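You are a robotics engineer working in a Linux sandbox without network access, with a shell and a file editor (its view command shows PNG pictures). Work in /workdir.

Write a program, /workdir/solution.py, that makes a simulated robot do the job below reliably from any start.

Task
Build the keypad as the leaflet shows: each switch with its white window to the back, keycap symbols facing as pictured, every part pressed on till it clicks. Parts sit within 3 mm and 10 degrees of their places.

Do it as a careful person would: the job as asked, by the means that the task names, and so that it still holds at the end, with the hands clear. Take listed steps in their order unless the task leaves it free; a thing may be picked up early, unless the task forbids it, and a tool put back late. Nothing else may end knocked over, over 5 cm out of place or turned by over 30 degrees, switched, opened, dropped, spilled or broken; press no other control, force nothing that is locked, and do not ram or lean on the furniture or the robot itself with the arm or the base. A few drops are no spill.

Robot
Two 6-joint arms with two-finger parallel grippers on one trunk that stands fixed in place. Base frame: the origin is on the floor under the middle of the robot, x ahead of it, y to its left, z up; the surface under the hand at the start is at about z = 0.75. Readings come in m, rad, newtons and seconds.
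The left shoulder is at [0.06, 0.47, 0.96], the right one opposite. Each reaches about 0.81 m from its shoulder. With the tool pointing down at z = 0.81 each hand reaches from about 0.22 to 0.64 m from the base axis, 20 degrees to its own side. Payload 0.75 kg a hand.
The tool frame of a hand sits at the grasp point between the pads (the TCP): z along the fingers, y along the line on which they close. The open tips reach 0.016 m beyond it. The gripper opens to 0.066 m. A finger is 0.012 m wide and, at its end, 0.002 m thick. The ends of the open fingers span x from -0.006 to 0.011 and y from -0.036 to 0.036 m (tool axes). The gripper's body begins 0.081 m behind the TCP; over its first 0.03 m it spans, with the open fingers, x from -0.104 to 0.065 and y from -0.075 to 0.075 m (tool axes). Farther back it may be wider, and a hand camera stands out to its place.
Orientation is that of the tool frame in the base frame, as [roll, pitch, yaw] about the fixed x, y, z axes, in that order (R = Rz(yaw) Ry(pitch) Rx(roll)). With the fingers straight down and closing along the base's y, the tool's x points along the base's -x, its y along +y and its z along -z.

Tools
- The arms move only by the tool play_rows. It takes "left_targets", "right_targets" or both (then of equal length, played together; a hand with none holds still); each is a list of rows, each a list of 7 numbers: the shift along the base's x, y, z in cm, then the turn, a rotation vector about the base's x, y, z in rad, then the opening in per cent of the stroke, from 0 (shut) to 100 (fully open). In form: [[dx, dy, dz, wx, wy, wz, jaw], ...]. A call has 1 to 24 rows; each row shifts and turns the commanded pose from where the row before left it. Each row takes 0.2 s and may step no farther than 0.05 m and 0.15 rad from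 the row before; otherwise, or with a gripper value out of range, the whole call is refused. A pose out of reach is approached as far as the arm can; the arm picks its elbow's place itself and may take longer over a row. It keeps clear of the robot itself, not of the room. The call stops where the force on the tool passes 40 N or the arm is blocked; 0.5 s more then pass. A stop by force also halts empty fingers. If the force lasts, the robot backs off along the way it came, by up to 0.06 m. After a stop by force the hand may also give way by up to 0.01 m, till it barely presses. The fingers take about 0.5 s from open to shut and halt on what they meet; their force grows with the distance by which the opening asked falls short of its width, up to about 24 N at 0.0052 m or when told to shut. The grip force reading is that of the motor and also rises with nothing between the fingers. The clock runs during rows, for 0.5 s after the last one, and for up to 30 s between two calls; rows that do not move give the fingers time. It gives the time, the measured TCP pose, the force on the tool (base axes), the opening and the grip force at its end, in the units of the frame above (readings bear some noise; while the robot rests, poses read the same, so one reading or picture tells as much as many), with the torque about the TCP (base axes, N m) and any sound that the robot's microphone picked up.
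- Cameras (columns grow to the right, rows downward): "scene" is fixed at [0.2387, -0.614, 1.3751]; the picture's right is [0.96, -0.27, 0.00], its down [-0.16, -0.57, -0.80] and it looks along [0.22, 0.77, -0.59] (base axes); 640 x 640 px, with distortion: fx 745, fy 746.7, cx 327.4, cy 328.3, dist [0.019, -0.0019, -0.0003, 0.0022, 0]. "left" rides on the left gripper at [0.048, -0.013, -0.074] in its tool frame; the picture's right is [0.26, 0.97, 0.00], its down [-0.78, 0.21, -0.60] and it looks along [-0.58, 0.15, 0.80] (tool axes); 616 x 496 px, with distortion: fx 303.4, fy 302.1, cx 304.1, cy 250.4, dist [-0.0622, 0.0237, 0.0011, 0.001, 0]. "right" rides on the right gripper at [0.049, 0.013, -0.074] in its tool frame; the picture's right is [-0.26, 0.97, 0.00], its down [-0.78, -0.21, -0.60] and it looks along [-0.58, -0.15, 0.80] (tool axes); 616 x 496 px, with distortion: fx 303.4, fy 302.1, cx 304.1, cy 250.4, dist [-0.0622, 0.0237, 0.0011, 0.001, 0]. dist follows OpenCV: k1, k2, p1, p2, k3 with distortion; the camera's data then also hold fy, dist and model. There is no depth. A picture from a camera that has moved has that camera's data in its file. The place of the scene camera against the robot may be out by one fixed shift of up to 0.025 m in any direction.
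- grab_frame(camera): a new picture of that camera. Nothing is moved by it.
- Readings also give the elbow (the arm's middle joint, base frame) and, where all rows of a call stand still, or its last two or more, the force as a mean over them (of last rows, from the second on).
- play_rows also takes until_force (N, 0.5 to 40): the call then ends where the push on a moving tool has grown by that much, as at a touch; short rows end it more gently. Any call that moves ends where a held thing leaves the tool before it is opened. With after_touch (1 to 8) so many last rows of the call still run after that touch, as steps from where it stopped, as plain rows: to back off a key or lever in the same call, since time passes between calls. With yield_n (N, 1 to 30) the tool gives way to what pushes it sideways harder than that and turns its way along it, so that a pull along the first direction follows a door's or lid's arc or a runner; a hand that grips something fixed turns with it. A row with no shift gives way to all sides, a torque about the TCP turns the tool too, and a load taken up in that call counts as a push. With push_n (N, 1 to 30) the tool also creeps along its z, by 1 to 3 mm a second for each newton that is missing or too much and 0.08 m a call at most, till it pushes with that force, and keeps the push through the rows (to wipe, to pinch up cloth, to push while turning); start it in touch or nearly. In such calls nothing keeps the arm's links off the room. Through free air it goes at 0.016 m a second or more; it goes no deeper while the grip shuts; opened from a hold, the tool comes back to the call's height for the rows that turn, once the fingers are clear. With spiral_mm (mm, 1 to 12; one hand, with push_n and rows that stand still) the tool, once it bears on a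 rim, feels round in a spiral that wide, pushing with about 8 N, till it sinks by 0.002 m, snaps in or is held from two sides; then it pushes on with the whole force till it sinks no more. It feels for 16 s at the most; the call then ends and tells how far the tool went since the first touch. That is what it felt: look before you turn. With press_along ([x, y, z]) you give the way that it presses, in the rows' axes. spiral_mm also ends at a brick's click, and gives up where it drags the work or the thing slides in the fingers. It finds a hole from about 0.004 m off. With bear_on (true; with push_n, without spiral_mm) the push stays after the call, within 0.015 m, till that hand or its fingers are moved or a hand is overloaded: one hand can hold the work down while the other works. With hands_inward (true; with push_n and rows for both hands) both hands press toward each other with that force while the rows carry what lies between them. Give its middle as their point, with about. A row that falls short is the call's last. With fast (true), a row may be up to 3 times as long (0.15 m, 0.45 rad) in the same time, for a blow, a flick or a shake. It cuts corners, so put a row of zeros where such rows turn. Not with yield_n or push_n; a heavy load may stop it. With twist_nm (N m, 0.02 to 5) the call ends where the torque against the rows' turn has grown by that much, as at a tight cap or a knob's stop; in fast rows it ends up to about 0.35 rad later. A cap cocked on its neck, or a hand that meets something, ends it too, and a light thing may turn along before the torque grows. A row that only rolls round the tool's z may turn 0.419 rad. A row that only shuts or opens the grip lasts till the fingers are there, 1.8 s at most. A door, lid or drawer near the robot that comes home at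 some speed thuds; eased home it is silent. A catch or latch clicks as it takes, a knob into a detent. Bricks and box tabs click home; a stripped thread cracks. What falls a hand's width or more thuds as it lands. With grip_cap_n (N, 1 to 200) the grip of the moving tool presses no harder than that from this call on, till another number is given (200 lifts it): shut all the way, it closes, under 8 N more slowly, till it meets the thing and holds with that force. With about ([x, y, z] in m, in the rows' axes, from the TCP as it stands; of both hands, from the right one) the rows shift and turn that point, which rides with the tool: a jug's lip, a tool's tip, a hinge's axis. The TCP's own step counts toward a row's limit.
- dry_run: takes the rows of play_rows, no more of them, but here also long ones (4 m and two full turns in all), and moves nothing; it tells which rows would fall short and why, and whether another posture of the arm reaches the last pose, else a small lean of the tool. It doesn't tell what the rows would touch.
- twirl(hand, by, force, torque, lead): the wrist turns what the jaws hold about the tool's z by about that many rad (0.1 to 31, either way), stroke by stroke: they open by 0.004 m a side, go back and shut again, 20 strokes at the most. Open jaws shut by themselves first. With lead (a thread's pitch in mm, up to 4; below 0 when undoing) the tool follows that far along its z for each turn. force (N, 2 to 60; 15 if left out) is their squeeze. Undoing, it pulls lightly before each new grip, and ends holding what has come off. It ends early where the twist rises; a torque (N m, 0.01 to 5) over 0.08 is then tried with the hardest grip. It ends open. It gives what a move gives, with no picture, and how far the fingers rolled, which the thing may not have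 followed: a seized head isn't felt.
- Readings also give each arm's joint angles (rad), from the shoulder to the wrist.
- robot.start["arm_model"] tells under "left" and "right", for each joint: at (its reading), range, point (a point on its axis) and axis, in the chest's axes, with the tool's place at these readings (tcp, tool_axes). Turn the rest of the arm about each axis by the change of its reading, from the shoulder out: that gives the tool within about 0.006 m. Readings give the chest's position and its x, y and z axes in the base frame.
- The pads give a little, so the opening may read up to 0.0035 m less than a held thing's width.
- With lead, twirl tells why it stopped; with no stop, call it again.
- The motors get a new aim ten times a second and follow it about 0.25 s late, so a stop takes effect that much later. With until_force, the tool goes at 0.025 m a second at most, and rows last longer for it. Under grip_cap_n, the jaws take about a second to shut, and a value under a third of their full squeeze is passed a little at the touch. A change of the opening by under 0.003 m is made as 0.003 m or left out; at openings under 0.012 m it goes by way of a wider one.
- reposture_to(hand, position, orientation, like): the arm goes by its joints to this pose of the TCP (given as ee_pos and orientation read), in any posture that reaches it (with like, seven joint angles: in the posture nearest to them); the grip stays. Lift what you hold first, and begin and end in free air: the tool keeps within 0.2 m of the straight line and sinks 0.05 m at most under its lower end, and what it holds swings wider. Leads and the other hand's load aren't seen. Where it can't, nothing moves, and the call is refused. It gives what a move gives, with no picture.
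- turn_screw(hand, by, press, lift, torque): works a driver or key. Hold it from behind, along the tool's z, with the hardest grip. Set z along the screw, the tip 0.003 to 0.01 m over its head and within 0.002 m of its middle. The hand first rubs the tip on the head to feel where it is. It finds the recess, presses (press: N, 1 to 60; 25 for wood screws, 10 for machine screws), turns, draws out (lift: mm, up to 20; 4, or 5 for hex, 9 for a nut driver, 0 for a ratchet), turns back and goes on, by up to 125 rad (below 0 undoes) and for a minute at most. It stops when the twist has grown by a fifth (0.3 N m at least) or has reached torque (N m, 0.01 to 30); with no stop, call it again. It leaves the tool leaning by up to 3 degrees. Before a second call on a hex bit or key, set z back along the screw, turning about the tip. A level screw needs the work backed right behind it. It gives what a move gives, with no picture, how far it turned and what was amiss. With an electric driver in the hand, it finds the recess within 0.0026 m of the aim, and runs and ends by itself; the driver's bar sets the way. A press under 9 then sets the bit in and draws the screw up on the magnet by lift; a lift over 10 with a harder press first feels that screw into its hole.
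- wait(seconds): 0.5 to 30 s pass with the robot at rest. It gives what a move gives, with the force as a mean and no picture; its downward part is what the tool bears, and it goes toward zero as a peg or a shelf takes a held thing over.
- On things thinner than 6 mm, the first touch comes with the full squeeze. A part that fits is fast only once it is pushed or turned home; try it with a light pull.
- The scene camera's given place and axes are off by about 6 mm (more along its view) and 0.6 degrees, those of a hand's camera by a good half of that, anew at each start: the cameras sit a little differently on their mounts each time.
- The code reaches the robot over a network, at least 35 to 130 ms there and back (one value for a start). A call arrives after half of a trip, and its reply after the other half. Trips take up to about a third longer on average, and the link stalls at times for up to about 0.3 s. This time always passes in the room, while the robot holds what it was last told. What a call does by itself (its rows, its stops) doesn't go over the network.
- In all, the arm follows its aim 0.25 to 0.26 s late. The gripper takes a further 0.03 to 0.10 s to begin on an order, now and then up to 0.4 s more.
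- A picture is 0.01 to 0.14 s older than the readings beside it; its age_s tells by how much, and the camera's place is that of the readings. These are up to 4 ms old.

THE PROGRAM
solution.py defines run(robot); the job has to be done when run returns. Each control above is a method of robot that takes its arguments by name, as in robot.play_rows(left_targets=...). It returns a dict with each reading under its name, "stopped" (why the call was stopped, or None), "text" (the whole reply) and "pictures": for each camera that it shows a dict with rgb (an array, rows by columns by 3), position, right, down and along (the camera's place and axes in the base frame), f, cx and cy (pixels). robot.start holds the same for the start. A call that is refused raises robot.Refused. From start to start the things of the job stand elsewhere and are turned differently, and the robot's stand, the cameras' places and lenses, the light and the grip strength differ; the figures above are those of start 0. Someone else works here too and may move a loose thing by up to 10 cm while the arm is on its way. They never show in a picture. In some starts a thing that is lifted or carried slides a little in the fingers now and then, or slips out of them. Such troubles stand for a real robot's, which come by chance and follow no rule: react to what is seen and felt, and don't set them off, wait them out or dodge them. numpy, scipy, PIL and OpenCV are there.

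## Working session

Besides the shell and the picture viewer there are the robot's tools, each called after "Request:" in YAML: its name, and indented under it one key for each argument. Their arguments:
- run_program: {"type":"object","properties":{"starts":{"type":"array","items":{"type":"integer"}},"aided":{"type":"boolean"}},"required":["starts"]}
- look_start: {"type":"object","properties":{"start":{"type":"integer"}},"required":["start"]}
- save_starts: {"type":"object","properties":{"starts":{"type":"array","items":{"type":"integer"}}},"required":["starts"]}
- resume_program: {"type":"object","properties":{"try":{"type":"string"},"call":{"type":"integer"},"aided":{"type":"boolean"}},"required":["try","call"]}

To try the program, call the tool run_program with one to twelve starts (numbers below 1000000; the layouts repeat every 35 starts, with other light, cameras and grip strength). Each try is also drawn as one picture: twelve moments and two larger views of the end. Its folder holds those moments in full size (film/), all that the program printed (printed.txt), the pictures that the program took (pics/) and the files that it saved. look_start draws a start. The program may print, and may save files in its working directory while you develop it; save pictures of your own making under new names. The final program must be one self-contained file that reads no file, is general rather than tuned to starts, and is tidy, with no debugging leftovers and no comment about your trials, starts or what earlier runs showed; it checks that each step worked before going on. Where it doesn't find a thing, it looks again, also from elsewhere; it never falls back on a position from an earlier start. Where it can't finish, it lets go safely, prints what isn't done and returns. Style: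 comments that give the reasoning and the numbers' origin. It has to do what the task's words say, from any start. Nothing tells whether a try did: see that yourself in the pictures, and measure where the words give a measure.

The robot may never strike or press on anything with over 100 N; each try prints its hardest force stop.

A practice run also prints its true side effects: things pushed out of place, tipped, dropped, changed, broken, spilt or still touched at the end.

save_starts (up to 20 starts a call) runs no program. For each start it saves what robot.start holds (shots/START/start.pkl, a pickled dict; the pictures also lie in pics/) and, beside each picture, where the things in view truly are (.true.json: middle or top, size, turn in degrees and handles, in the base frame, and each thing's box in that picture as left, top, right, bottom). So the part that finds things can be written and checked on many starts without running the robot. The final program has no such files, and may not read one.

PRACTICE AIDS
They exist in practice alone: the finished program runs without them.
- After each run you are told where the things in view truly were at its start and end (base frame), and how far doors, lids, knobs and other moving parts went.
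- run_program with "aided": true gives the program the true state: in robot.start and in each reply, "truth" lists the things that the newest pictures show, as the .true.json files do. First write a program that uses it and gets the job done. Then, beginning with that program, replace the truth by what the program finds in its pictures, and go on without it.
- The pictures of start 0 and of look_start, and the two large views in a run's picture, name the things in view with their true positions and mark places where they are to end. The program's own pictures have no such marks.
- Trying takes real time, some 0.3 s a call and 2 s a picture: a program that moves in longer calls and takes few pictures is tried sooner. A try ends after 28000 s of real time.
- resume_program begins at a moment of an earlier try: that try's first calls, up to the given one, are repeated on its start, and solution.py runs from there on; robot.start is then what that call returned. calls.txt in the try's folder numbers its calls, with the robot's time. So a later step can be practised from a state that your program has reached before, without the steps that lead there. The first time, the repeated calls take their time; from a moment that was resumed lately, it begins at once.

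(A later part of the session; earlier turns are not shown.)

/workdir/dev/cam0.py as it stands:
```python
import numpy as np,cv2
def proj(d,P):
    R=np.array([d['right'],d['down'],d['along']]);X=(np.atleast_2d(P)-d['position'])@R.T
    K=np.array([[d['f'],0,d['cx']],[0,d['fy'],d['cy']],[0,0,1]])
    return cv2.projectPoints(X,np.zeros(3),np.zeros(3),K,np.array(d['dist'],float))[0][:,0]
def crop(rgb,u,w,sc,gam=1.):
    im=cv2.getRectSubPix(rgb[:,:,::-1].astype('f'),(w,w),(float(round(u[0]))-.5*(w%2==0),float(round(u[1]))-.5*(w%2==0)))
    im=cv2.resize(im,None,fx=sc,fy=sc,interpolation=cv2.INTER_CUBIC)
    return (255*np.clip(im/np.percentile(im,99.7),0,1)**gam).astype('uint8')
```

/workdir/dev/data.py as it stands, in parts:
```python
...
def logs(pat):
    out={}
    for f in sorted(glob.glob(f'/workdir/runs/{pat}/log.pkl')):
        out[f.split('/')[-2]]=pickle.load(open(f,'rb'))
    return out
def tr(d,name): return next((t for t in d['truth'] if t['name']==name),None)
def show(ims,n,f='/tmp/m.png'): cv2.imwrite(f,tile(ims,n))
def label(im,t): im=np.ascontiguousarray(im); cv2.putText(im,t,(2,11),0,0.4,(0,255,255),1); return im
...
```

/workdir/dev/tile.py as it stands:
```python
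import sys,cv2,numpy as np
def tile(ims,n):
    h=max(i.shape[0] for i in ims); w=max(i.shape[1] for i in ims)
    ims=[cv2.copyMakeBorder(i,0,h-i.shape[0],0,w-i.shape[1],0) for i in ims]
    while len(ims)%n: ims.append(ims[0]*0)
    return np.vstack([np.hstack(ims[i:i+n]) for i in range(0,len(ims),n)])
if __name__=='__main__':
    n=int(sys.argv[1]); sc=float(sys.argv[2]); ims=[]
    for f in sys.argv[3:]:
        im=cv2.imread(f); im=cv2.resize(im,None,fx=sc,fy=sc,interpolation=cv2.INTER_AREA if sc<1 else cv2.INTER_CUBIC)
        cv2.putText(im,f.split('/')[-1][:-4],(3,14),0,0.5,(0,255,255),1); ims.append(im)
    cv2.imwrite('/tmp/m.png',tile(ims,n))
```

```bash
cd /workdir && echo == 303; awk '/^lean/{n++} n>=2' runs/022_start303/trace.txt | sed -n 4,30p | cut -c1-150; echo == 268; awk '/^orange switch seen/{n++} n>=2' runs/022_start268/trace.txt | sed -n 1,20p | cut -c1-150
```

```text
== 303
   # 5 [ -6.1   7.  -46.8] -> [291.5 304.7 770.4] F [ 0.3 -1.6  2.9] w 35.7 aim-q [ -6.2 -16.2   1.   -5.7  -5.2   8.4] 
blue switch seen 1.48 [0.1 2.4 3.5] 0.1
   # 3 [  1.2   0.6 -13.9] -> [293.1 305.5 757. ] F [ 0.5 -1.2  3.5] w 35.7 aim-q [-5.1 -8.7  2.   0.4 -6.9  1.2] 
   # 12 [  0.8  -2.3 -16.5] -> [293.3 305.2 751.9] F [-0.2 -2.   1.1] w 36.0 aim-q [  1.1  33.1  -2.5  -2.6 -45.4   0.8] stopped in row 6 (left hand):
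 touch 1.9 vision dz 1.7 [-0.2 -2.   1.1] [ 0.2 -0.2 -8.7 -0.5  3.6  1.6]
   # 3 [-2.5 -0.3 12. ] -> [291.8 307.5 760.9] F [ 6.4 -1.8 -5.5] w 35.7 aim-q [  8.9 -29.9  -8.8   0.4   7.4   3.1] 
   # 1 [ 0.2  0.4 -8.7] -> [291.8 307.1 756.9] F [-0.5  0.8  3.6] w 35.7 aim-q [ -1.2 -13.6  -7.8  14.4  -0.6 -16.7] 
   # 1 [ 3.9 -3.9  9.1] -> [293.1 304.1 761.4] F [ 4.3 -2.8 -5.6] w 35.7 aim-q [  0.9 -24.7  -7.9  -6.3  -0.9   7.9] 
   # 1 [-4.   3.7 -9.7] -> [290.7 305.7 757.6] F [-0.3  0.8  3.1] w 35.7 aim-q [ -1.  -11.3  -7.7  -4.6  -3.7   7.1] 
   # 1 [ 4.7 -3.   8.5] -> [292.9 304.5 760.4] F [ 3.9 -3.8 -5.3] w 35.7 aim-q [ -0.1 -28.6  -7.1  -3.9  -2.2   7.3] 
   # 1 [-4.4  3.3 -8.6] -> [290.9 306.5 757.2] F [ 0.  -0.2  2.5] w 35.7 aim-q [  1.  -11.5 -10.   -3.3   1.7   2.1] 
   # 1 [ 4.7 -3.6  8.7] -> [293.2 304.7 760.7] F [ 3.5 -3.3 -5.7] w 35.7 aim-q [ -1.5 -26.4  -9.2   4.4   1.   -5.3] 
 at [ 0.9 -0.6  1.8]
   # 2 [0. 0. 0.] -> [293.8 304.5 761.2] F [ 5.  -3.5  0.3] w 13.5 aim-q [ -1.  -27.4 -11.9   4.2   7.5  -5.8] 
   # 2 [0. 0. 0.] -> [294.7 303.4 763.1] F [ 2.5 -2.2 -1.2] w 12.3 aim-q [ -1.1 -21.  -11.5   0.9   6.8  -1. ] 
 width 12.3
 in hand 0.41 [-0.3 -0.2  0. ] [ 0.2  1.  -0.3]
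   # 2 [ 1.5 -1.1 49.6] -> [291.  305.7 808.5] F [-1.   0.8 -4.7] w 12.3 aim-q [  0.  -25.3 -24.   -2.8  -1.5   7. ] 
 width 12.3
   # 14 [ -48.4 -319.8   -9.4] -> [299.9 266.4 804.2] F [ 0.6 -0.5  0.3] w 0.0 aim-q [ 499.1  546.1 -995.1  -11.1  429.1 2027.1] stopped in row 3 (lef
stopped in row 3 (left hand): the held thing left the tool; the commanded pose is now the measured one
== 268
orange switch seen -0.58 [ -0.8   1.1 -14.2] 0.2
   # 3 [ 4.6 -2.  10.9] -> [490.2 165.2 755.8] F [-1.6  0.4 -2.1] w 36.1 aim-q [ -6.  -23.4 -10.2  -4.7   4.7  -2.2] 
   # 11 [ -2.2  -0.1 -24.4] -> [489.4 165.8 755.8] F [-4.5  1.8  0.3] w 36.1 aim-q [ -2.7  23.9 -10.4  -2.4 -34.    5.3] stopped in row 2 (left hand):
 touch 5.8 vision dz -20.0 [-4.5  1.8  0.3] [-1.8 -0.3 13.   1.6  4.9 -5.8]
   # 4 [11.3  8.  17.9] -> [494.7 171.7 762.1] F [-0.4 -1.2 -3.8] w 36.1 aim-q [ -7.9 -44.4  -2.5  -4.3  -6.1  -4. ] 
   # 1 [-2.5  0.2 -4.1] -> [496.8 173.3 762.3] F [ 7.4 -5.1 -3.7] w 36.1 aim-q [  0.7 -29.6  -8.1  -3.5   5.1   8.4] 
 at [ 0.4 -0.3 -0.5]
   # 2 [0. 0. 0.] -> [496.3 173.9 764. ] F [ 1.8 -0.6 -0.4] w 11.5 aim-q [  0.1 -25.6  -8.9  -0.9  -1.9  -0.5] 
   # 2 [0. 0. 0.] -> [496.4 173.9 764.2] F [ 2.9 -1.6  0. ] w 11.5 aim-q [  0.2 -25.5  -8.3  -0.9  -2.6  -0.4] 
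 width 11.5
 in hand 0.2 [-0.2 -0.4 -2.1] [-3.1 -0.3 -0.4]
   # 2 [-0.1 -0.1 50.9] -> [495.5 174.7 808.8] F [ 1.9 -1.8 -4.8] w 11.5 aim-q [  0.1 -34.9 -12.8   1.   -2.4  -1.9] 
 width 11.5
   # 10 [-248.7 -133.1  -10.7] -> [251.7  42.3 804.9] F [  5.6 -11.2  -4. ] w 11.5 aim-q [  1.8 -39.8  14.9  14.6 -13.2   1. ] 
   # 2 [ -0.3   6.1 -28.6] -> [248.7  43.8 790.1] F [ 0.8 -2.   3.3] w 11.5 aim-q [-4.9 -6.2 -1.1  2.  -3.1 -9.5] 
 in hand 0.26 [-0.3 -0.5 -2. ] [-2.5 -0.8 -0.8]
  case 0.45 tilt 1.8 part at [-3.4 -0.8 21. ] [-0.9  0.4 -1.2] truth [ 4.  -0.2 14. ] yaw 0 T10 F [ 0.8 -2.   3.3]
   # 3 [-0.3 -6.5 -7.1] -> [249.1  41.  785. ] F [-3.9  9.6  8.6] w 11.5 aim-q [  0.2   2.9 -11.1   3.1  -7.8   2.3] 
   # 1 [ 0.1 -0.6 -2.9] -> [249.4  40.5 785. ] F [-1.6  4.4 15.3] w 11.5 aim-q [  1.3   0.3  -6.2   0.9 -11.9  -4.5] 
   # 1 [ 0.3 -0.8 -2.3] -> [250.   38.9 785. ] F [-1.8  4.9 15.6] w 11.7 aim-q [ 0.6  0.7 -6.7  1.2 -3.3 -6.9] 
```

View /tmp/m.png

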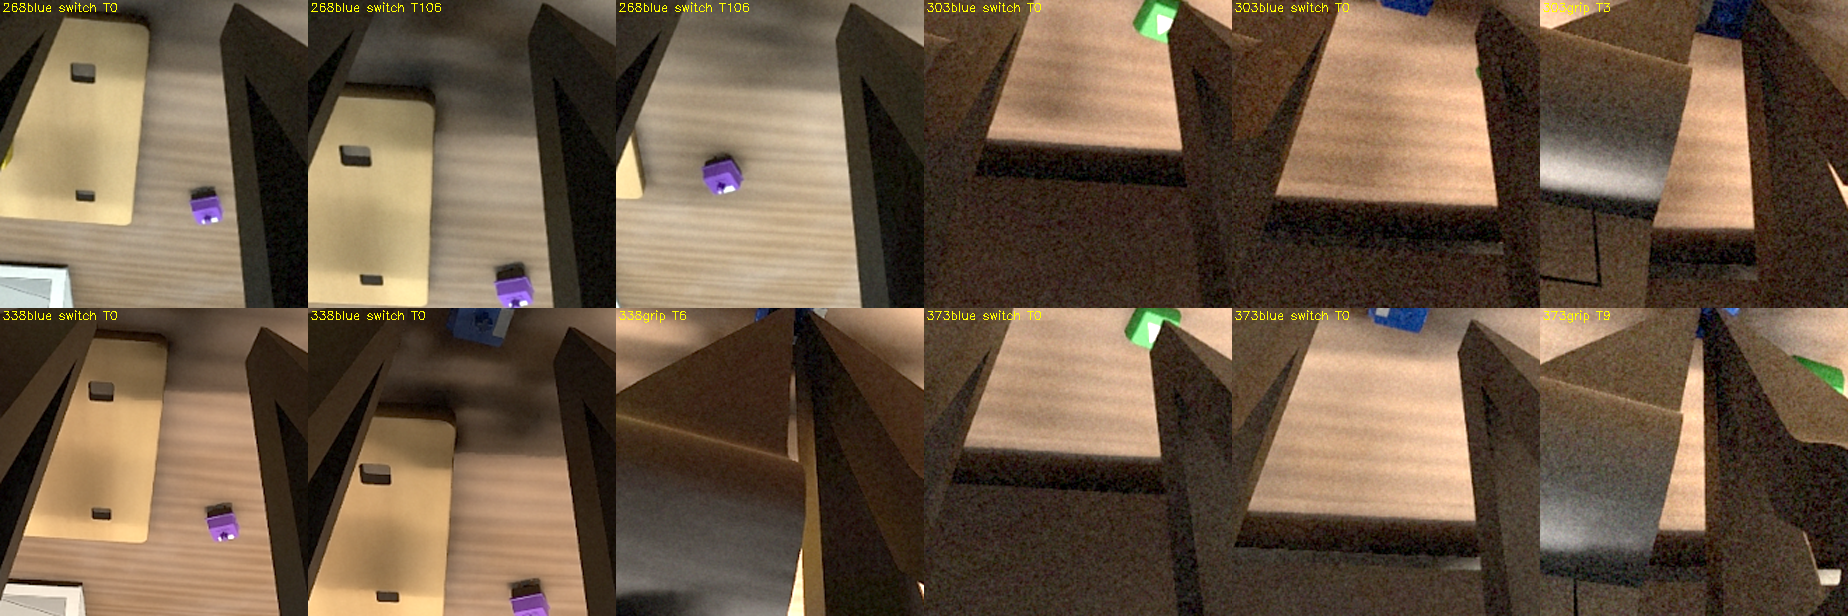

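```bash
cd /workdir && sed -n 1,40p runs/011_start9/solution.py | grep -n -i -B1 -A6 "survey" | cut -c1-200 | head -30; python - <<'E'
import sys; sys.path.insert(0,'dev')
from data import *
L=logs('011_start9')['011_start9']; ims=[]
for d in L:
    if d['tag']=='survey':
        im=d['rgb'][:,:,::-1].astype('f'); im=(255*np.clip(im/np.percentile(im,99),0,1)**.7).astype('uint8')
        ims.append(label(cv2.resize(im,None,fx=.7,fy=.7,interpolation=cv2.INTER_AREA),f"{d['cam']} {np.round(d['position'],2).tolist()}"))
print(len(ims)); show(ims,3)
E
```

```text
18-        for p,ln in [([.38,.26,.98],-.3),([.36,.04,.98],-.2)]:
19:            a.move(Pose(np.array(p)*[1,a.sign,1],pointing(0,ln))); pic(a,'survey')
20-        # views of the case
21-        n=0
22-        for i in range(300):
23-            c=np.array(T['keypad case']['centre'])
24-            R=pointing(rng.uniform(-3.1,3.1) if n>2 else rng.uniform(-1,1),rng.uniform(-.3,.5) if n%2 else 0)
25-            cam=R@[.048,-.013*a.sign,-.074]; ray=R@[-.25,0,.97]
2
```

View /tmp/m.png

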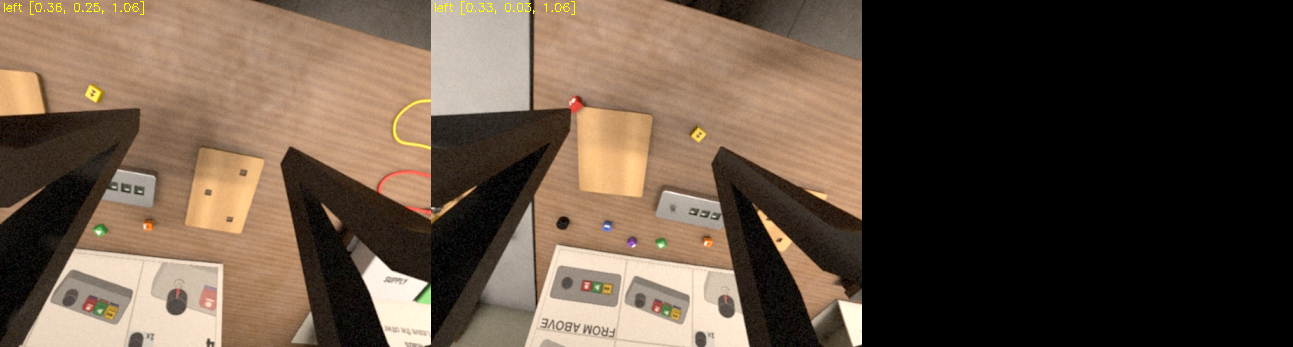

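```bash
cd /workdir && python - <<'E'
import sys; sys.path.insert(0,'dev')
from data import *
from cam0 import *
import collections
ims=[]; A=logs('011*')
for k,L in A.items():
    print(k,dict(collections.Counter(d['tag'] for d in L)).values(),list(L[0].keys()) if k.endswith('9') else '',int(np.mean([d['rgb'].mean() for d in L if d['tag']!='scene'])))
    for d in [d for d in L if 'knob' in d['tag']][:3]:
        t=tr(d,'volume knob')
        if t: ims.append(label(crop(d['rgb'],proj(d,np.array(t['centre']))[0],110,1.5,.7),k[9:]+f" T{t['tilt']}"))
print(set(d['tag'] for d in L))
show(ims,11)
E
```

```text
011_start11 dict_values([1, 4, 5, 1, 1, 1, 1, 1, 1, 1])  63
011_start18 dict_values([1, 4, 1, 1, 1, 1, 1, 1, 1])  47
011_start21 dict_values([1, 4, 5, 1, 1, 1, 1, 1, 1, 1])  60
011_start22 dict_values([1, 4, 7, 1, 1, 1, 1, 1, 1, 1])  57
011_start25 dict_values([1, 4, 1, 1, 5, 1, 1, 1, 1, 1])  67
011_start27 dict_values([1, 4, 1, 1, 1, 1, 5, 1, 1, 1])  55
011_start32 dict_values([1, 4, 5, 1, 1, 1, 1, 1, 1, 1])  65
011_start34 dict_values([1, 2, 5, 1, 1, 1, 1])  57
011_start35 dict_values([1, 4, 5, 1, 1, 1, 1, 1, 1, 1])  50
011_start36 dict_values([1, 4, 5, 1, 1, 1, 1, 1, 1, 1])  64
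011_start8 dict_values([1, 4, 1, 1, 1, 1, 1, 1, 1])  57
011_start9 dict_values([1, 2, 5, 1, 1, 1, 1, 1]) ['position', 'right', 'down', 'along', 'f', 'cx', 'cy', 'fy', 'dist', 'model', 'age_s', 'rgb', 'q', 'read', 'width', 'truth', 'tag', 'hand', 'cam', 'force'] 59
{'blue key switch', 'case', 'orange key switch', 'survey', 'purple key switch', 'scene', 'yellow keycap', 'green keycap'}
```

```bash
cd /workdir && ls && wc -l src/*.py dev/*.py && cat src/a_geometry.py src/b_arm.py
```

```text
dev
pics
runs
shots
solution.py
src
start0
   90 src/a_geometry.py
  145 src/b_arm.py
  119 src/c_shapes.py
  226 src/d_vision.py
   54 src/e_hand.py
  119 src/f_parts.py
   94 src/g_robot.py
   32 dev/an1.py
   13 dev/an2.py
   11 dev/an3.py
   31 dev/arm0.py
   25 dev/bundle.py
    9 dev/cam0.py
   23 dev/data.py
   25 dev/findcase0.py
   34 dev/kin.py
   16 dev/lay.py
  104 dev/mech.py
   78 dev/models.py
   12 dev/mont.py
   15 dev/plot.py
   12 dev/tile.py
 1287 total
import copy
import itertools

import cv2
import numpy as np
from scipy.spatial.transform import Rotation

MM = 0.001
DEG = np.pi / 180
TABLE = 0.75
UP = np.array([0.0, 0.0, 1.0])


# ---------------------------------------------------------------- geometry

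def rot(vector):
    return cv2.Rodrigues(np.asarray(vector, float))[0]


def rot_x(angle):
    return rot([angle, 0, 0])


def rot_y(angle):
    return rot([0, angle, 0])


def rot_z(angle):
    return rot([0, 0, angle])


def rotvec(matrix):
    return Rotation.from_matrix(matrix).as_rotvec()


def norm(vector):
    return float(np.linalg.norm(vector))


def wrap(angle):
    return (angle + np.pi) % (2 * np.pi) - np.pi


def swing(a, b):
    """The shortest turn, as a rotation vector, from unit vector a to b."""
    axis = np.cross(a, b)
    return axis * np.arctan2(norm(axis), a @ b) / max(norm(axis), 1e-12)


class Pose:
    """A rigid frame; a @ b chains frames, a(points) carries points."""

    def __init__(self, p=(0, 0, 0), R=np.eye(3)):
        self.p = np.array(p, float)
        self.R = np.array(R, float)

    def __matmul__(self, other):
        return Pose(self(other.p), self.R @ other.R)

    def __call__(self, points):
        return np.asarray(points) @ self.R.T + self.p

    def inv(self):
        return Pose(-self.R.T @ self.p, self.R.T)

    def moved(self, shift, turn=(0, 0, 0)):
        """Shifted, and turned about its own origin, in the parent's axes."""
        return Pose(self.p + shift, rot(turn) @ self.R)

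    def minus(self, other):
        """The shift and turn for which other.moved() gives this frame."""
        return np.r_[self.p - other.p, rotvec(self.R @ other.R.T)]

    @property
    def yaw(self):
        return np.arctan2(self.R[1, 0] - self.R[0, 1], self.R[0, 0] + self.R[1, 1])

    @property
    def tilt(self):
        return np.arccos(np.clip(self.R[2, 2], -1, 1))


DOWN = np.diag([-1.0, 1.0, -1.0])


def pointing(yaw, lean=0.0, roll=0.0):
    """Tool axes with the camera looking toward yaw and the fingers leant that way."""
    return rot_z(yaw) @ rot_y(-lean) @ rot_x(roll) @ DOWN


from a_geometry import *  #DEV
# -------------------------------------------------------------------- arms

# Link lengths, from robot.start["arm_model"] turned back to zero readings.
UPPER_ARM = np.array([0.05955, 0.0, 0.3])
FOREARM = 0.3
WRIST_TO_TCP = 0.1998
STROKE = 0.066
# A joint rests short of its aim by its sag, and by a band of friction on the
# side it came from (rad, measured with slow sweeps of each joint).
SAG = np.array([0, -20, -8, 0, 2, 0]) * 1e-3
BAND = np.array([4.5, 13.5, 6, 1.5, 2, 3]) * 1e-3
# Stiffness of shoulder and elbow (N m/rad): motor torque against aim error.
SHOULDER_STIFFNESS, ELBOW_STIFFNESS = 140.0, 370.0


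class Blocked(Exception):
    """A move cannot be made, or met something on its way."""


class Arm:
    """One arm, steered joint by joint so that sag and friction can be allowed for."""

    def __init__(self, robot, side):
        self.robot, self.side = robot, side
        self.sign = 1 if side == "left" else -1
        self.shoulder = np.array([0.06, 0.47 * self.sign, 0.96])
        self.jaw = 100.0
        self.sounds = []
        self.take(robot.start)
        self.aim = self.q + SAG

    def forward(self, q):
        upper = rot_z(-self.sign * q[0]) @ rot_y(q[1])
        fore = upper @ rot_y(q[2])
        R = fore @ rot_z(-self.sign * q[3]) @ rot_y(q[4]) @ rot_z(-self.sign * q[5])
        return Pose(self.shoulder + upper @ UPPER_ARM + fore[:, 2] * FOREARM
                    + R[:, 2] * WRIST_TO_TCP, R)

    def joints(self, pose):
        """Elbow-up solution; a pose out of reach gives a straight arm."""
        wrist = pose.p - WRIST_TO_TCP * pose.R[:, 2] - self.shoulder
        heading = np.arctan2(wrist[1], wrist[0])
        upper, crank = norm(UPPER_ARM), np.arctan2(UPPER_ARM[0], UPPER_ARM[2])
        bend = np.arccos(np.clip((wrist @ wrist - upper ** 2 - FOREARM ** 2)
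                                 / (2 * upper * FOREARM), -1, 1))
        rise = (np.arctan2(norm(wrist[:2]), wrist[2])
                - np.arctan2(FOREARM * np.sin(bend), upper + FOREARM * np.cos(bend)))
        M = (rot_z(heading) @ rot_y(rise + bend)).T @ pose.R
        return np.array([-self.sign * heading, rise - crank, bend + crank,
                         -self.sign * np.arctan2(M[1, 2], M[0, 2]),
                         np.arccos(np.clip(M[2, 2], -1, 1)),
                         -self.sign * np.arctan2(M[2, 1], -M[2, 0])])

    @staticmethod
    def slack(q):
        """How far (rad) the posture is from a straight elbow or wrist, or a joint's end."""
        return min(q[2] - 0.38, 2.6 - q[2], q[4] - 0.2, 2.15 - q[4], 3.0 - abs(q[5]),
                   1.9 - abs(q[3]), 1.2 - q[1], 2.0 - abs(q[0]))

    def take(self, reply):
        turn = Rotation.from_euler("xyz", reply[self.side + "_orientation"])
        self.read = Pose(reply[self.side + "_ee_pos"], turn.as_matrix())
        self.q = self.joints(self.read)
        self.width = reply[self.side + "_grip_width"]
        self.force = np.array(reply[self.side + "_force"])
        self.reply = reply

    def play(self, aims, jaws=None, **how):
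        """Send joint aims, one a row; longer steps are split to fit the row limits."""
        rows, last = [], self.forward(self.aim)
        for i, aim in enumerate(aims):
            pose = self.forward(aim)
            step = pose.minus(last)
            count = int(max(norm(step[:3]) / 0.048, norm(step[3:]) / 0.148)) + 1
            self.jaw = self.jaw if jaws is None else jaws[i]
            row = np.r_[step[:3] * 100 / count, step[3:] / count, self.jaw]
            rows += [row.tolist()] * count
            last = pose
        self.aim = np.array(aims[-1])
        for first in range(0, len(rows), 24):
            reply = self.robot.play_rows(**{self.side + "_targets": rows[first:first + 24]}, **how)
            self.take(reply)
            if hasattr(self, "trace"): self.trace(rows, reply)  #DEV
            self.sounds += [line for line in reply["text"].splitlines() if line.startswith("heard")]
            if reply["stopped"]:
                self.aim = self.q + SAG
                raise Blocked(reply["stopped"])

    def route(self, start, goal, stride):
        """Postures from start to goal: an arc about the shoulder, with the wrist
        rolled the way round that keeps it inside its range."""
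        def coordinates(q):
            pose = self.forward(q)
            arm = pose.p - self.shoulder
            lean = swing(-UP, pose.R[:, 2])
            yaw = Pose(R=rot(-lean) @ pose.R @ DOWN).yaw
            near = self.sign * (q[5] + q[3] * np.cos(q[4]) - q[0])
            return np.r_[np.arctan2(arm[1], arm[0]), norm(arm[:2]), arm[2], lean,
                         near + wrap(yaw - near)]

        a, b = coordinates(start), coordinates(goal)
        length = norm([(b[0] - a[0]) * max(a[1], b[1]), b[1] - a[1], b[2] - a[2]])
        count = int(max(length / stride, norm(b[3:] - a[3:]) / 0.135)) + 1
        path = []
        for t in np.arange(1, count + 1) / count:
            c = a + t * (b - a)
            place = self.shoulder + [c[1] * np.cos(c[0]), c[1] * np.sin(c[0]), c[2]]
            path.append(self.joints(Pose(place, rot(c[3:6]) @ rot_z(c[6]) @ DOWN)))
        return path

    def move(self, *poses, stride=0.03, jaw=None, free=True, **how):
        """Go through poses as the motors read them. A free move also corrects the
        aim by what was missed; one that may end in contact must not."""
        aims, here = [], self.q
        for pose in poses:
            goal = self.joints(pose)
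            if self.slack(goal) < -0.06:
                raise Blocked("out of reach")
            path = self.route(here, goal, stride)
            for i, q in enumerate(path):
                ahead = q - (path[i - 3] if i >= 3 else here)
                aims.append(q + SAG + BAND * np.clip(ahead / 0.002, -1, 1))
            here = goal
        if jaw is not None:
            self.jaw = min(100.0, 100 * jaw / STROKE)
        self.play(aims, **how)
        if free:
            # Aims scatter by about 2.5 mrad, so half of a small miss is chance.
            miss = self.q - here
            self.aim += miss - np.clip(miss / 2, -0.0025, 0.0025)

    def grip(self, opening):
        self.jaw = min(100.0, 100 * opening / STROKE)
        self.play([self.aim] * 2)

    def load(self, newtons):
        """The change of aim that presses straight down; shifting the aim down
        instead would tip the stiff wrist and drag the work sideways."""
        arm = norm((self.read.p - self.shoulder)[:2])
        elbow = (rot_y(self.q[1]) @ UPPER_ARM)[0]
        return newtons * np.array([0, arm / SHOULDER_STIFFNESS,
                                   (arm - elbow) / ELBOW_STIFFNESS, 0, 0, 0])
```

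```bash
cd /workdir && cat src/c_shapes.py src/d_vision.py
```

```text
from a_geometry import *  #DEV
# ------------------------------------------------------------------ shapes

# What a surface looks like.
NOTHING, BODY, WHITE, DARK, METAL, MIRROR, TINTED, VAGUE = range(8)
# How far the edges of each can be trusted.
TRUST = np.array([1, 1, 1, 1, 1, 0.3, 0.3, 0])


def ring(width, depth, z, radius=0.0, x=0.0, y=0.0, steps=2):
    """Corners, anticlockwise, of a level rectangle with rounded corners (mm)."""
    corners = []
    for k, (sx, sy) in enumerate([(1, 1), (-1, 1), (-1, -1), (1, -1)]):
        for a in (k + np.linspace(0, 1, steps + 1 if radius else 1)) * np.pi / 2:
            corners.append([x + sx * (width / 2 - radius) + radius * np.cos(a),
                            y + sy * (depth / 2 - radius) + radius * np.sin(a), z])
    return np.array(corners)


def disc(diameter, z, x=0.0, y=0.0, sides=20):
    a = np.arange(sides) * 2 * np.pi / sides
    return np.c_[x + diameter / 2 * np.cos(a), y + diameter / 2 * np.sin(a), np.full(sides, z)]


class Shape:
    """Convex blocks stacked along z, with flat marks on them. Faces that share a
    label form one smooth surface and show no edge between them."""

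    def __init__(self):
        self.points = np.zeros((0, 3))
        self.faces, self.labels, self.spans = [], [], []
        self.normals, self.anchors = np.zeros((0, 3)), np.zeros((0, 3))
        self.looks = [NOTHING]

    def label(self, look):
        self.looks.append(look)
        return len(self.looks) - 1

    def face(self, corners, label, span):
        corners = np.asarray(corners) * MM
        normal = np.cross(corners, np.roll(corners, -1, 0)).sum(0)
        self.faces.append(len(self.points) + np.arange(len(corners)))
        self.points = np.vstack([self.points, corners])
        self.normals = np.vstack([self.normals, normal / norm(normal)])
        self.anchors = np.vstack([self.anchors, corners[0]])
        self.labels.append(label)
        self.spans.append(span)

    def block(self, low, high, look, top=None, plain=False):
        span = (low[0][2] * MM, high[0][2] * MM)
        side = self.label(look)
        for i in range(len(low)):
            self.face([low[i - 1], low[i], high[i], high[i - 1]], side, span)
        self.face(low[::-1], side if plain else self.label(look), span)
        self.face(high, side if plain else self.label(look if top is None else top), span)
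        return self

    def mark(self, corners, look):
        """A mark on the block added last."""
        self.face(corners, self.label(look), self.spans[-1])
        return self

    def facing(self, eye):
        """The faces seen from eye (own axes), farthest block first."""
        spans = np.array(self.spans)
        gap = np.maximum(spans[:, 0] - eye[2], eye[2] - spans[:, 1])
        front = np.einsum("ij,ij->i", self.normals, eye - self.anchors) > 0
        return [i for i in np.argsort(-gap, kind="stable") if front[i]]


# Sizes (mm) were fitted to close pictures, scaled by the usual key pitch of 19.05.
# The case's origin is the middle of its top, with x toward the shaft and y to the
# back; a part's origin is its middle.
CASE_HEIGHT = 22 * MM
KEY_X = (-38.05, -19.0, 0.05)
SHAFT_X = 36.0


def case_shape():
    edge = ring(120, 54, -1, 6, steps=4)
    shape = Shape().block(ring(120, 54, -22, 6, steps=4), edge, MIRROR, plain=True)
    shape.block(edge, ring(118, 52, 0, 5, steps=4), METAL)
    for x in KEY_X:
        shape.mark(ring(14.7, 14.7, 0, x=x), DARK)
    shape.block(disc(12.5, 0, SHAFT_X, sides=6), disc(12.5, 1, SHAFT_X, sides=6), MIRROR)
    return shape.block(disc(6, 1, SHAFT_X, sides=12), disc(6, 13, SHAFT_X, sides=12), MIRROR)


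def switch_shape():
    def stem(z):
        arm = np.array([[2, -0.6, z], [2, 0.6, z], [0.6, 0.6, z]])
        return np.vstack([arm @ rot_z(k * np.pi / 2).T for k in range(4)])

    shape = Shape().block(disc(4, -9, sides=8), disc(4, -5.6, sides=8), DARK, plain=True)
    shape.block(ring(13.5, 13.5, -5.6), ring(13.7, 13.7, -0.8), DARK, plain=True)
    shape.block(ring(15.6, 15.6, -0.8), ring(15.6, 15.6, 0), BODY)
    shape.block(ring(13.8, 13.8, 0, 0.6, steps=1), ring(13.35, 13.35, 5.3, 0.6, steps=1), BODY)
    shape.mark(ring(7.95, 3.25, 5.3, y=4.75), WHITE)
    return shape.block(stem(5.3), stem(9), TINTED)


def cap_shape(marks, look):
    shoulder = ring(14.9, 14.9, 3.9, 0.9)
    shape = Shape().block(ring(18, 18, -4.6, 1), shoulder, BODY)
    shape.mark(ring(4.6, 4.6, -4.6)[::-1], DARK)
    shape.block(shoulder, ring(14.4, 14.4, 4.6, 0.9), BODY, plain=True)
    for corners in marks:
        shape.mark(corners, look)
    return shape


def arrow(tip, base, half):
    corners = [(tip, 0, 4.6), (base, half, 4.6), (base, -half, 4.6)]
    return corners if tip > base else corners[::-1]


def knob_shape():
    shape = Shape().block(disc(21.7, -7.3, sides=24), disc(21.4, 7.3, sides=24), DARK)
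    return shape
from c_shapes import *  #DEV
# ---------------------------------------------------------------- pictures

HIDDEN = 255


class View:
    """One picture, with the camera's lens and its place."""

    def __init__(self, picture):
        self.rgb = picture["rgb"]
        self.image = cv2.GaussianBlur(self.rgb.astype(np.float32), (0, 0), 0.6)
        self.size = np.array(self.rgb.shape[1::-1])
        self.focal = np.array([picture["f"], picture["fy"]])
        self.centre = np.array([picture["cx"], picture["cy"]])
        self.dist = np.array(picture["dist"], float)
        axes = np.array([picture["right"], picture["down"], picture["along"]]).T
        self.pose = Pose(picture["position"], Rotation.from_matrix(axes).as_matrix())
        self.covers = []

    def project(self, points):
        local = (np.asarray(points) - self.pose.p) @ self.pose.R
        x, y = np.moveaxis(local[..., :2] / np.maximum(local[..., 2:], 1e-3), -1, 0)
        k1, k2, p1, p2 = self.dist[:4]
        # The lens formula holds only within the picture, where r2 stays under 2.5.
        r2 = np.minimum(x * x + y * y, 2.5)
        gain = 1 + r2 * (k1 + k2 * r2) + 2 * np.clip(p1 * y + p2 * x, -0.02, 0.02)
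        return np.stack([x * gain + p2 * r2, y * gain + p1 * r2], -1) * self.focal + self.centre

    def rays(self, pixels):
        flat = ((np.asarray(pixels, float) - self.centre) / self.focal).reshape(-1, 1, 2)
        flat = cv2.undistortPoints(flat, np.eye(3), self.dist)[:, 0]
        rays = np.c_[flat, np.ones(len(flat))] @ self.pose.R.T
        return rays / np.linalg.norm(rays, axis=1, keepdims=True)

    def on_level(self, pixel, z):
        ray = self.rays(pixel)[0]
        return self.pose.p + ray * (z - self.pose.p[2]) / min(ray[2], -0.05)

    def sample(self, pixels):
        pixels = pixels.astype(np.float32)
        return cv2.remap(self.image, pixels[..., 0], pixels[..., 1], cv2.INTER_CUBIC,
                         borderMode=cv2.BORDER_REPLICATE)

    def inside(self, pixels, margin=3):
        return np.all((pixels >= margin) & (pixels < self.size - margin), -1)


def paint(canvas, corners, value):
    cv2.fillPoly(canvas, [np.round(np.clip(corners, -2e4, 2e4) * 16).astype(np.int32)],
                 value, shift=4)


def draw(view, items, origin, size, zoom=1):
    """Surface labels of items, a list of (shape, pose), in a window of the view;
    also their looks, and the faces drawn as (item, face, label)."""
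    canvas = np.zeros((size[1] * zoom, size[0] * zoom), np.uint8)
    looks, drawn = [NOTHING], []
    for n, (shape, pose) in enumerate(items):
        corners = (view.project(pose(shape.points)) - origin + 0.5) * zoom - 0.5
        for i in shape.facing(pose.inv()(view.pose.p)):
            label = shape.labels[i] + len(looks) - 1
            paint(canvas, corners[shape.faces[i]], label)
            drawn.append((n, i, label))
        looks += shape.looks[1:]
    return canvas, np.array(looks), drawn


def window(view, items, margin):
    pixels = view.project(np.vstack([pose(shape.points) for shape, pose in items]))
    low = np.clip(pixels.min(0) - margin, 0, view.size - 2).astype(int)
    high = np.clip(pixels.max(0) + margin, low + 2, view.size).astype(int)
    return low, high - low


class Outline:
    """Points along the edges of items that the view should show, every 2 pixels."""

    def __init__(self, view, items, covers):
        origin, size = window(view, items, 6)
        zoom = 3 if size.max() < 200 else 2
        canvas, looks, drawn = draw(view, items, origin, size, zoom)
        for cover in covers:
            corners = (cover - origin + 0.5) * zoom - 0.5
            paint(canvas, corners, HIDDEN)
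            cv2.polylines(canvas, [corners.astype(np.int32)], True, HIDDEN, 3 * zoom)
        first = np.cumsum([0] + [len(shape.points) for shape, _ in items])
        corners = np.vstack([pose(shape.points) for shape, pose in items])
        faces = [items[n][0].faces[i] + first[n] for n, i, _ in drawn]
        a, b = np.concatenate(faces), np.concatenate([np.roll(f, -1) for f in faces])
        label = np.repeat([d[2] for d in drawn], [len(f) for f in faces])
        pixels = view.project(corners)
        count = np.clip(np.linalg.norm(pixels[a] - pixels[b], axis=1) / 2, 1, 200).astype(int)
        edge = np.repeat(np.arange(len(a)), count)
        share = (np.arange(len(edge)) - (np.cumsum(count) - count)[edge] + 0.5) / count[edge]
        along = (corners[b] - corners[a])[edge]
        points = corners[a][edge] + share[:, None] * along
        at = view.project(points)
        step = view.project(points + 0.01 * along) - at
        normals = step[:, ::-1] * [-1, 1] / np.maximum(np.hypot(*step.T), 1e-9)[:, None]

        def labels(offset):
            spot = ((at + offset * normals - origin + 0.5) * zoom).astype(int)
            spot = np.clip(spot, 0, size * zoom - 1)
            return canvas[spot[:, 1], spot[:, 0]]

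        inner, outer = labels(-0.8), labels(0.8)
        keep = view.inside(at) & (inner == label[edge]) & (outer < inner)
        keep[keep] = TRUST[looks[inner[keep]]] * TRUST[looks[outer[keep]]] > 0
        self.points, self.normals, self.edge = points[keep], normals[keep], edge[keep]
        self.inner, self.outer = looks[inner[keep]], looks[outer[keep]]
        self.ends = (a[edge][keep], b[edge][keep], share[keep])  #DEV


def edge_offsets(view, pixels, normals, edge, reach):
    """How far along its normal the likeliest edge lies from each pixel, and a
    weight from 0 to 1 for how clear that edge is."""
    steps = np.arange(-np.ceil(2 * reach) - 1.5, np.ceil(2 * reach) + 2, 0.5)
    profile = view.sample(pixels[:, None] + steps[None, :, None] * normals[:, None])
    slope = profile[:, 2:] - profile[:, :-2]
    # Grain averages out along an edge.
    total, count = slope.copy(), np.ones(len(edge))
    for k in (1, 2):
        same = edge[k:] == edge[:-k]
        total[k:] += slope[:-k] * same[:, None, None]
        total[:-k] += slope[k:] * same[:, None, None]
        count[k:] += same
        count[:-k] += same
    strength = np.linalg.norm(total, axis=2) / count[:, None]
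    left, mid, right = strength[:, :-2], strength[:, 1:-1], strength[:, 2:]
    offset = steps[2:-2] + 0.25 * (left - right) / np.minimum(left - 2 * mid + right, -1e-6)
    floor = 1.5 + 3.0 / np.sqrt(count)
    clear = mid ** 2 / (mid ** 2 + floor[:, None] ** 2 * 2)
    merit = ((mid >= left) & (mid > right)) * clear * mid ** 0.5 \
        * np.exp(-0.5 * (steps[2:-2] / reach) ** 2)
    rows, best = np.arange(len(edge)), merit.argmax(1)
    found = merit[rows, best] > 0
    return np.where(found, offset[rows, best], 0), clear[rows, best] * found


def slopes(view, points, normals, pivot):
    """Pixels moved along the normals per shift of the points and turn about pivot."""
    local = (points - view.pose.p) @ view.pose.R
    n = normals * view.focal / local[:, 2:]
    shift = np.c_[n, -(n * local[:, :2]).sum(1) / local[:, 2]] @ view.pose.R.T
    return np.c_[shift, np.cross(points - pivot, shift)]


def fit(view, parts, pose, spread, prior=None, reaches=(3, 2, 1.2, 0.8), covers=None,
        axes=np.eye(3)):
    """Move a rigid group, a list of (shape, pose in the group), onto the picture's
    edges. spread (m and rad, along and about axes) is how far it may lie from prior. Gives
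    the pose and the share of its outline that was found."""
    prior = prior or pose
    both = np.kron(np.eye(2), axes)
    stiff = both / np.asarray(spread, float) ** 2 @ both.T
    score = 0.0
    for reach in reaches:
        line = Outline(view, [(shape, pose @ place) for shape, place in parts],
                       view.covers if covers is None else covers)
        if len(line.points) < 12:
            return pose, 0.0
        own = pose.inv()(line.points)
        trust = np.minimum(TRUST[line.inner], TRUST[line.outer])
        for _ in range(2):
            pixels = view.project(pose(own))
            offset, clear = edge_offsets(view, pixels, line.normals, line.edge, reach)
            J = slopes(view, pose(own), line.normals, pose.p)
            step = np.zeros(6)
            for _ in range(4):
                miss = offset - J @ step
                # Neighbouring points err alike, so each counts as good to a pixel only.
                weight = trust * clear / (1 + (miss / (0.5 * reach)) ** 2) ** 2
                step = np.linalg.solve((J.T * weight) @ J + stiff,
                                       J.T @ (weight * offset) + stiff @ prior.minus(pose))
            pose = pose.moved(step[:3], step[3:])
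        score = np.average(clear * np.exp(-0.5 * (miss / 0.6) ** 2), weights=trust)
    fit.last = (line, pixels + offset[:, None] * line.normals, weight, J, stiff)  #DEV
    return pose, float(score)


class Plan:
    """A square of a level plane as the view shows it, rows along x and columns along y."""

    def __init__(self, view, centre, half, cell):
        self.cell = cell
        self.corner = np.asarray(centre) - [half, half, 0]
        steps = np.arange(int(2 * half / cell) + 1)
        self.points = self.place(np.stack(np.meshgrid(steps, steps, indexing="ij"), -1))
        pixels = view.project(self.points).astype(np.float32)
        free = np.ones(view.rgb.shape[:2], np.uint8)
        for cover in view.covers:
            paint(free, cover, 0)
        free = cv2.erode(free, np.ones((7, 7)), borderValue=0)
        ahead = (self.points - view.pose.p) @ view.pose.R[:, 2] > 0.02
        self.seen = ahead & (cv2.remap(free, pixels[..., 0], pixels[..., 1], cv2.INTER_NEAREST) > 0)
        blur = 0.4 * cell * view.focal[0] / norm(view.pose.p - centre)
        self.image = cv2.remap(cv2.GaussianBlur(view.image, (0, 0), blur),
                               pixels[..., 0], pixels[..., 1], cv2.INTER_LINEAR)

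    def place(self, cells):
        cells = np.asarray(cells)
        return self.corner + np.concatenate([cells, 0 * cells[..., :1]], -1) * self.cell


def slide(view, parts, pose, reach):
    """The group moved across the picture, by up to reach (m), to where its outline
    meets the most contrast."""
    line = Outline(view, [(shape, pose @ place) for shape, place in parts], view.covers)
    if len(line.points) < 12:
        return pose
    distance = norm(pose.p - view.pose.p)
    span = min(reach * view.focal[0] / distance, 45)
    steps = np.arange(-int(span / 1.5), int(span / 1.5) + 1) * 1.5
    shifts = np.array(list(itertools.product(steps, steps)))
    some = slice(0, None, 1 + len(line.points) // 150)
    pixels, normals = view.project(line.points[some]) + shifts[:, None], line.normals[some]
    a, b = (np.log(view.sample(pixels + k * normals).clip(0) + 12) for k in (1.5, -1.5))
    trust = np.minimum(TRUST[line.inner], TRUST[line.outer])[some]
    contrast = np.tanh(np.linalg.norm(a - b, axis=2) / 0.4) @ trust
    best = shifts[(contrast * (1 - 0.1 * (shifts ** 2).sum(1) / span ** 2)).argmax()]
    return Pose(view.pose.p + view.rays(view.project(pose.p) + best)[0] * distance, pose.R)


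def silhouette(view, shape, pose):
    return cv2.convexHull(view.project(pose(shape.points)).astype(np.float32))[:, 0]
```

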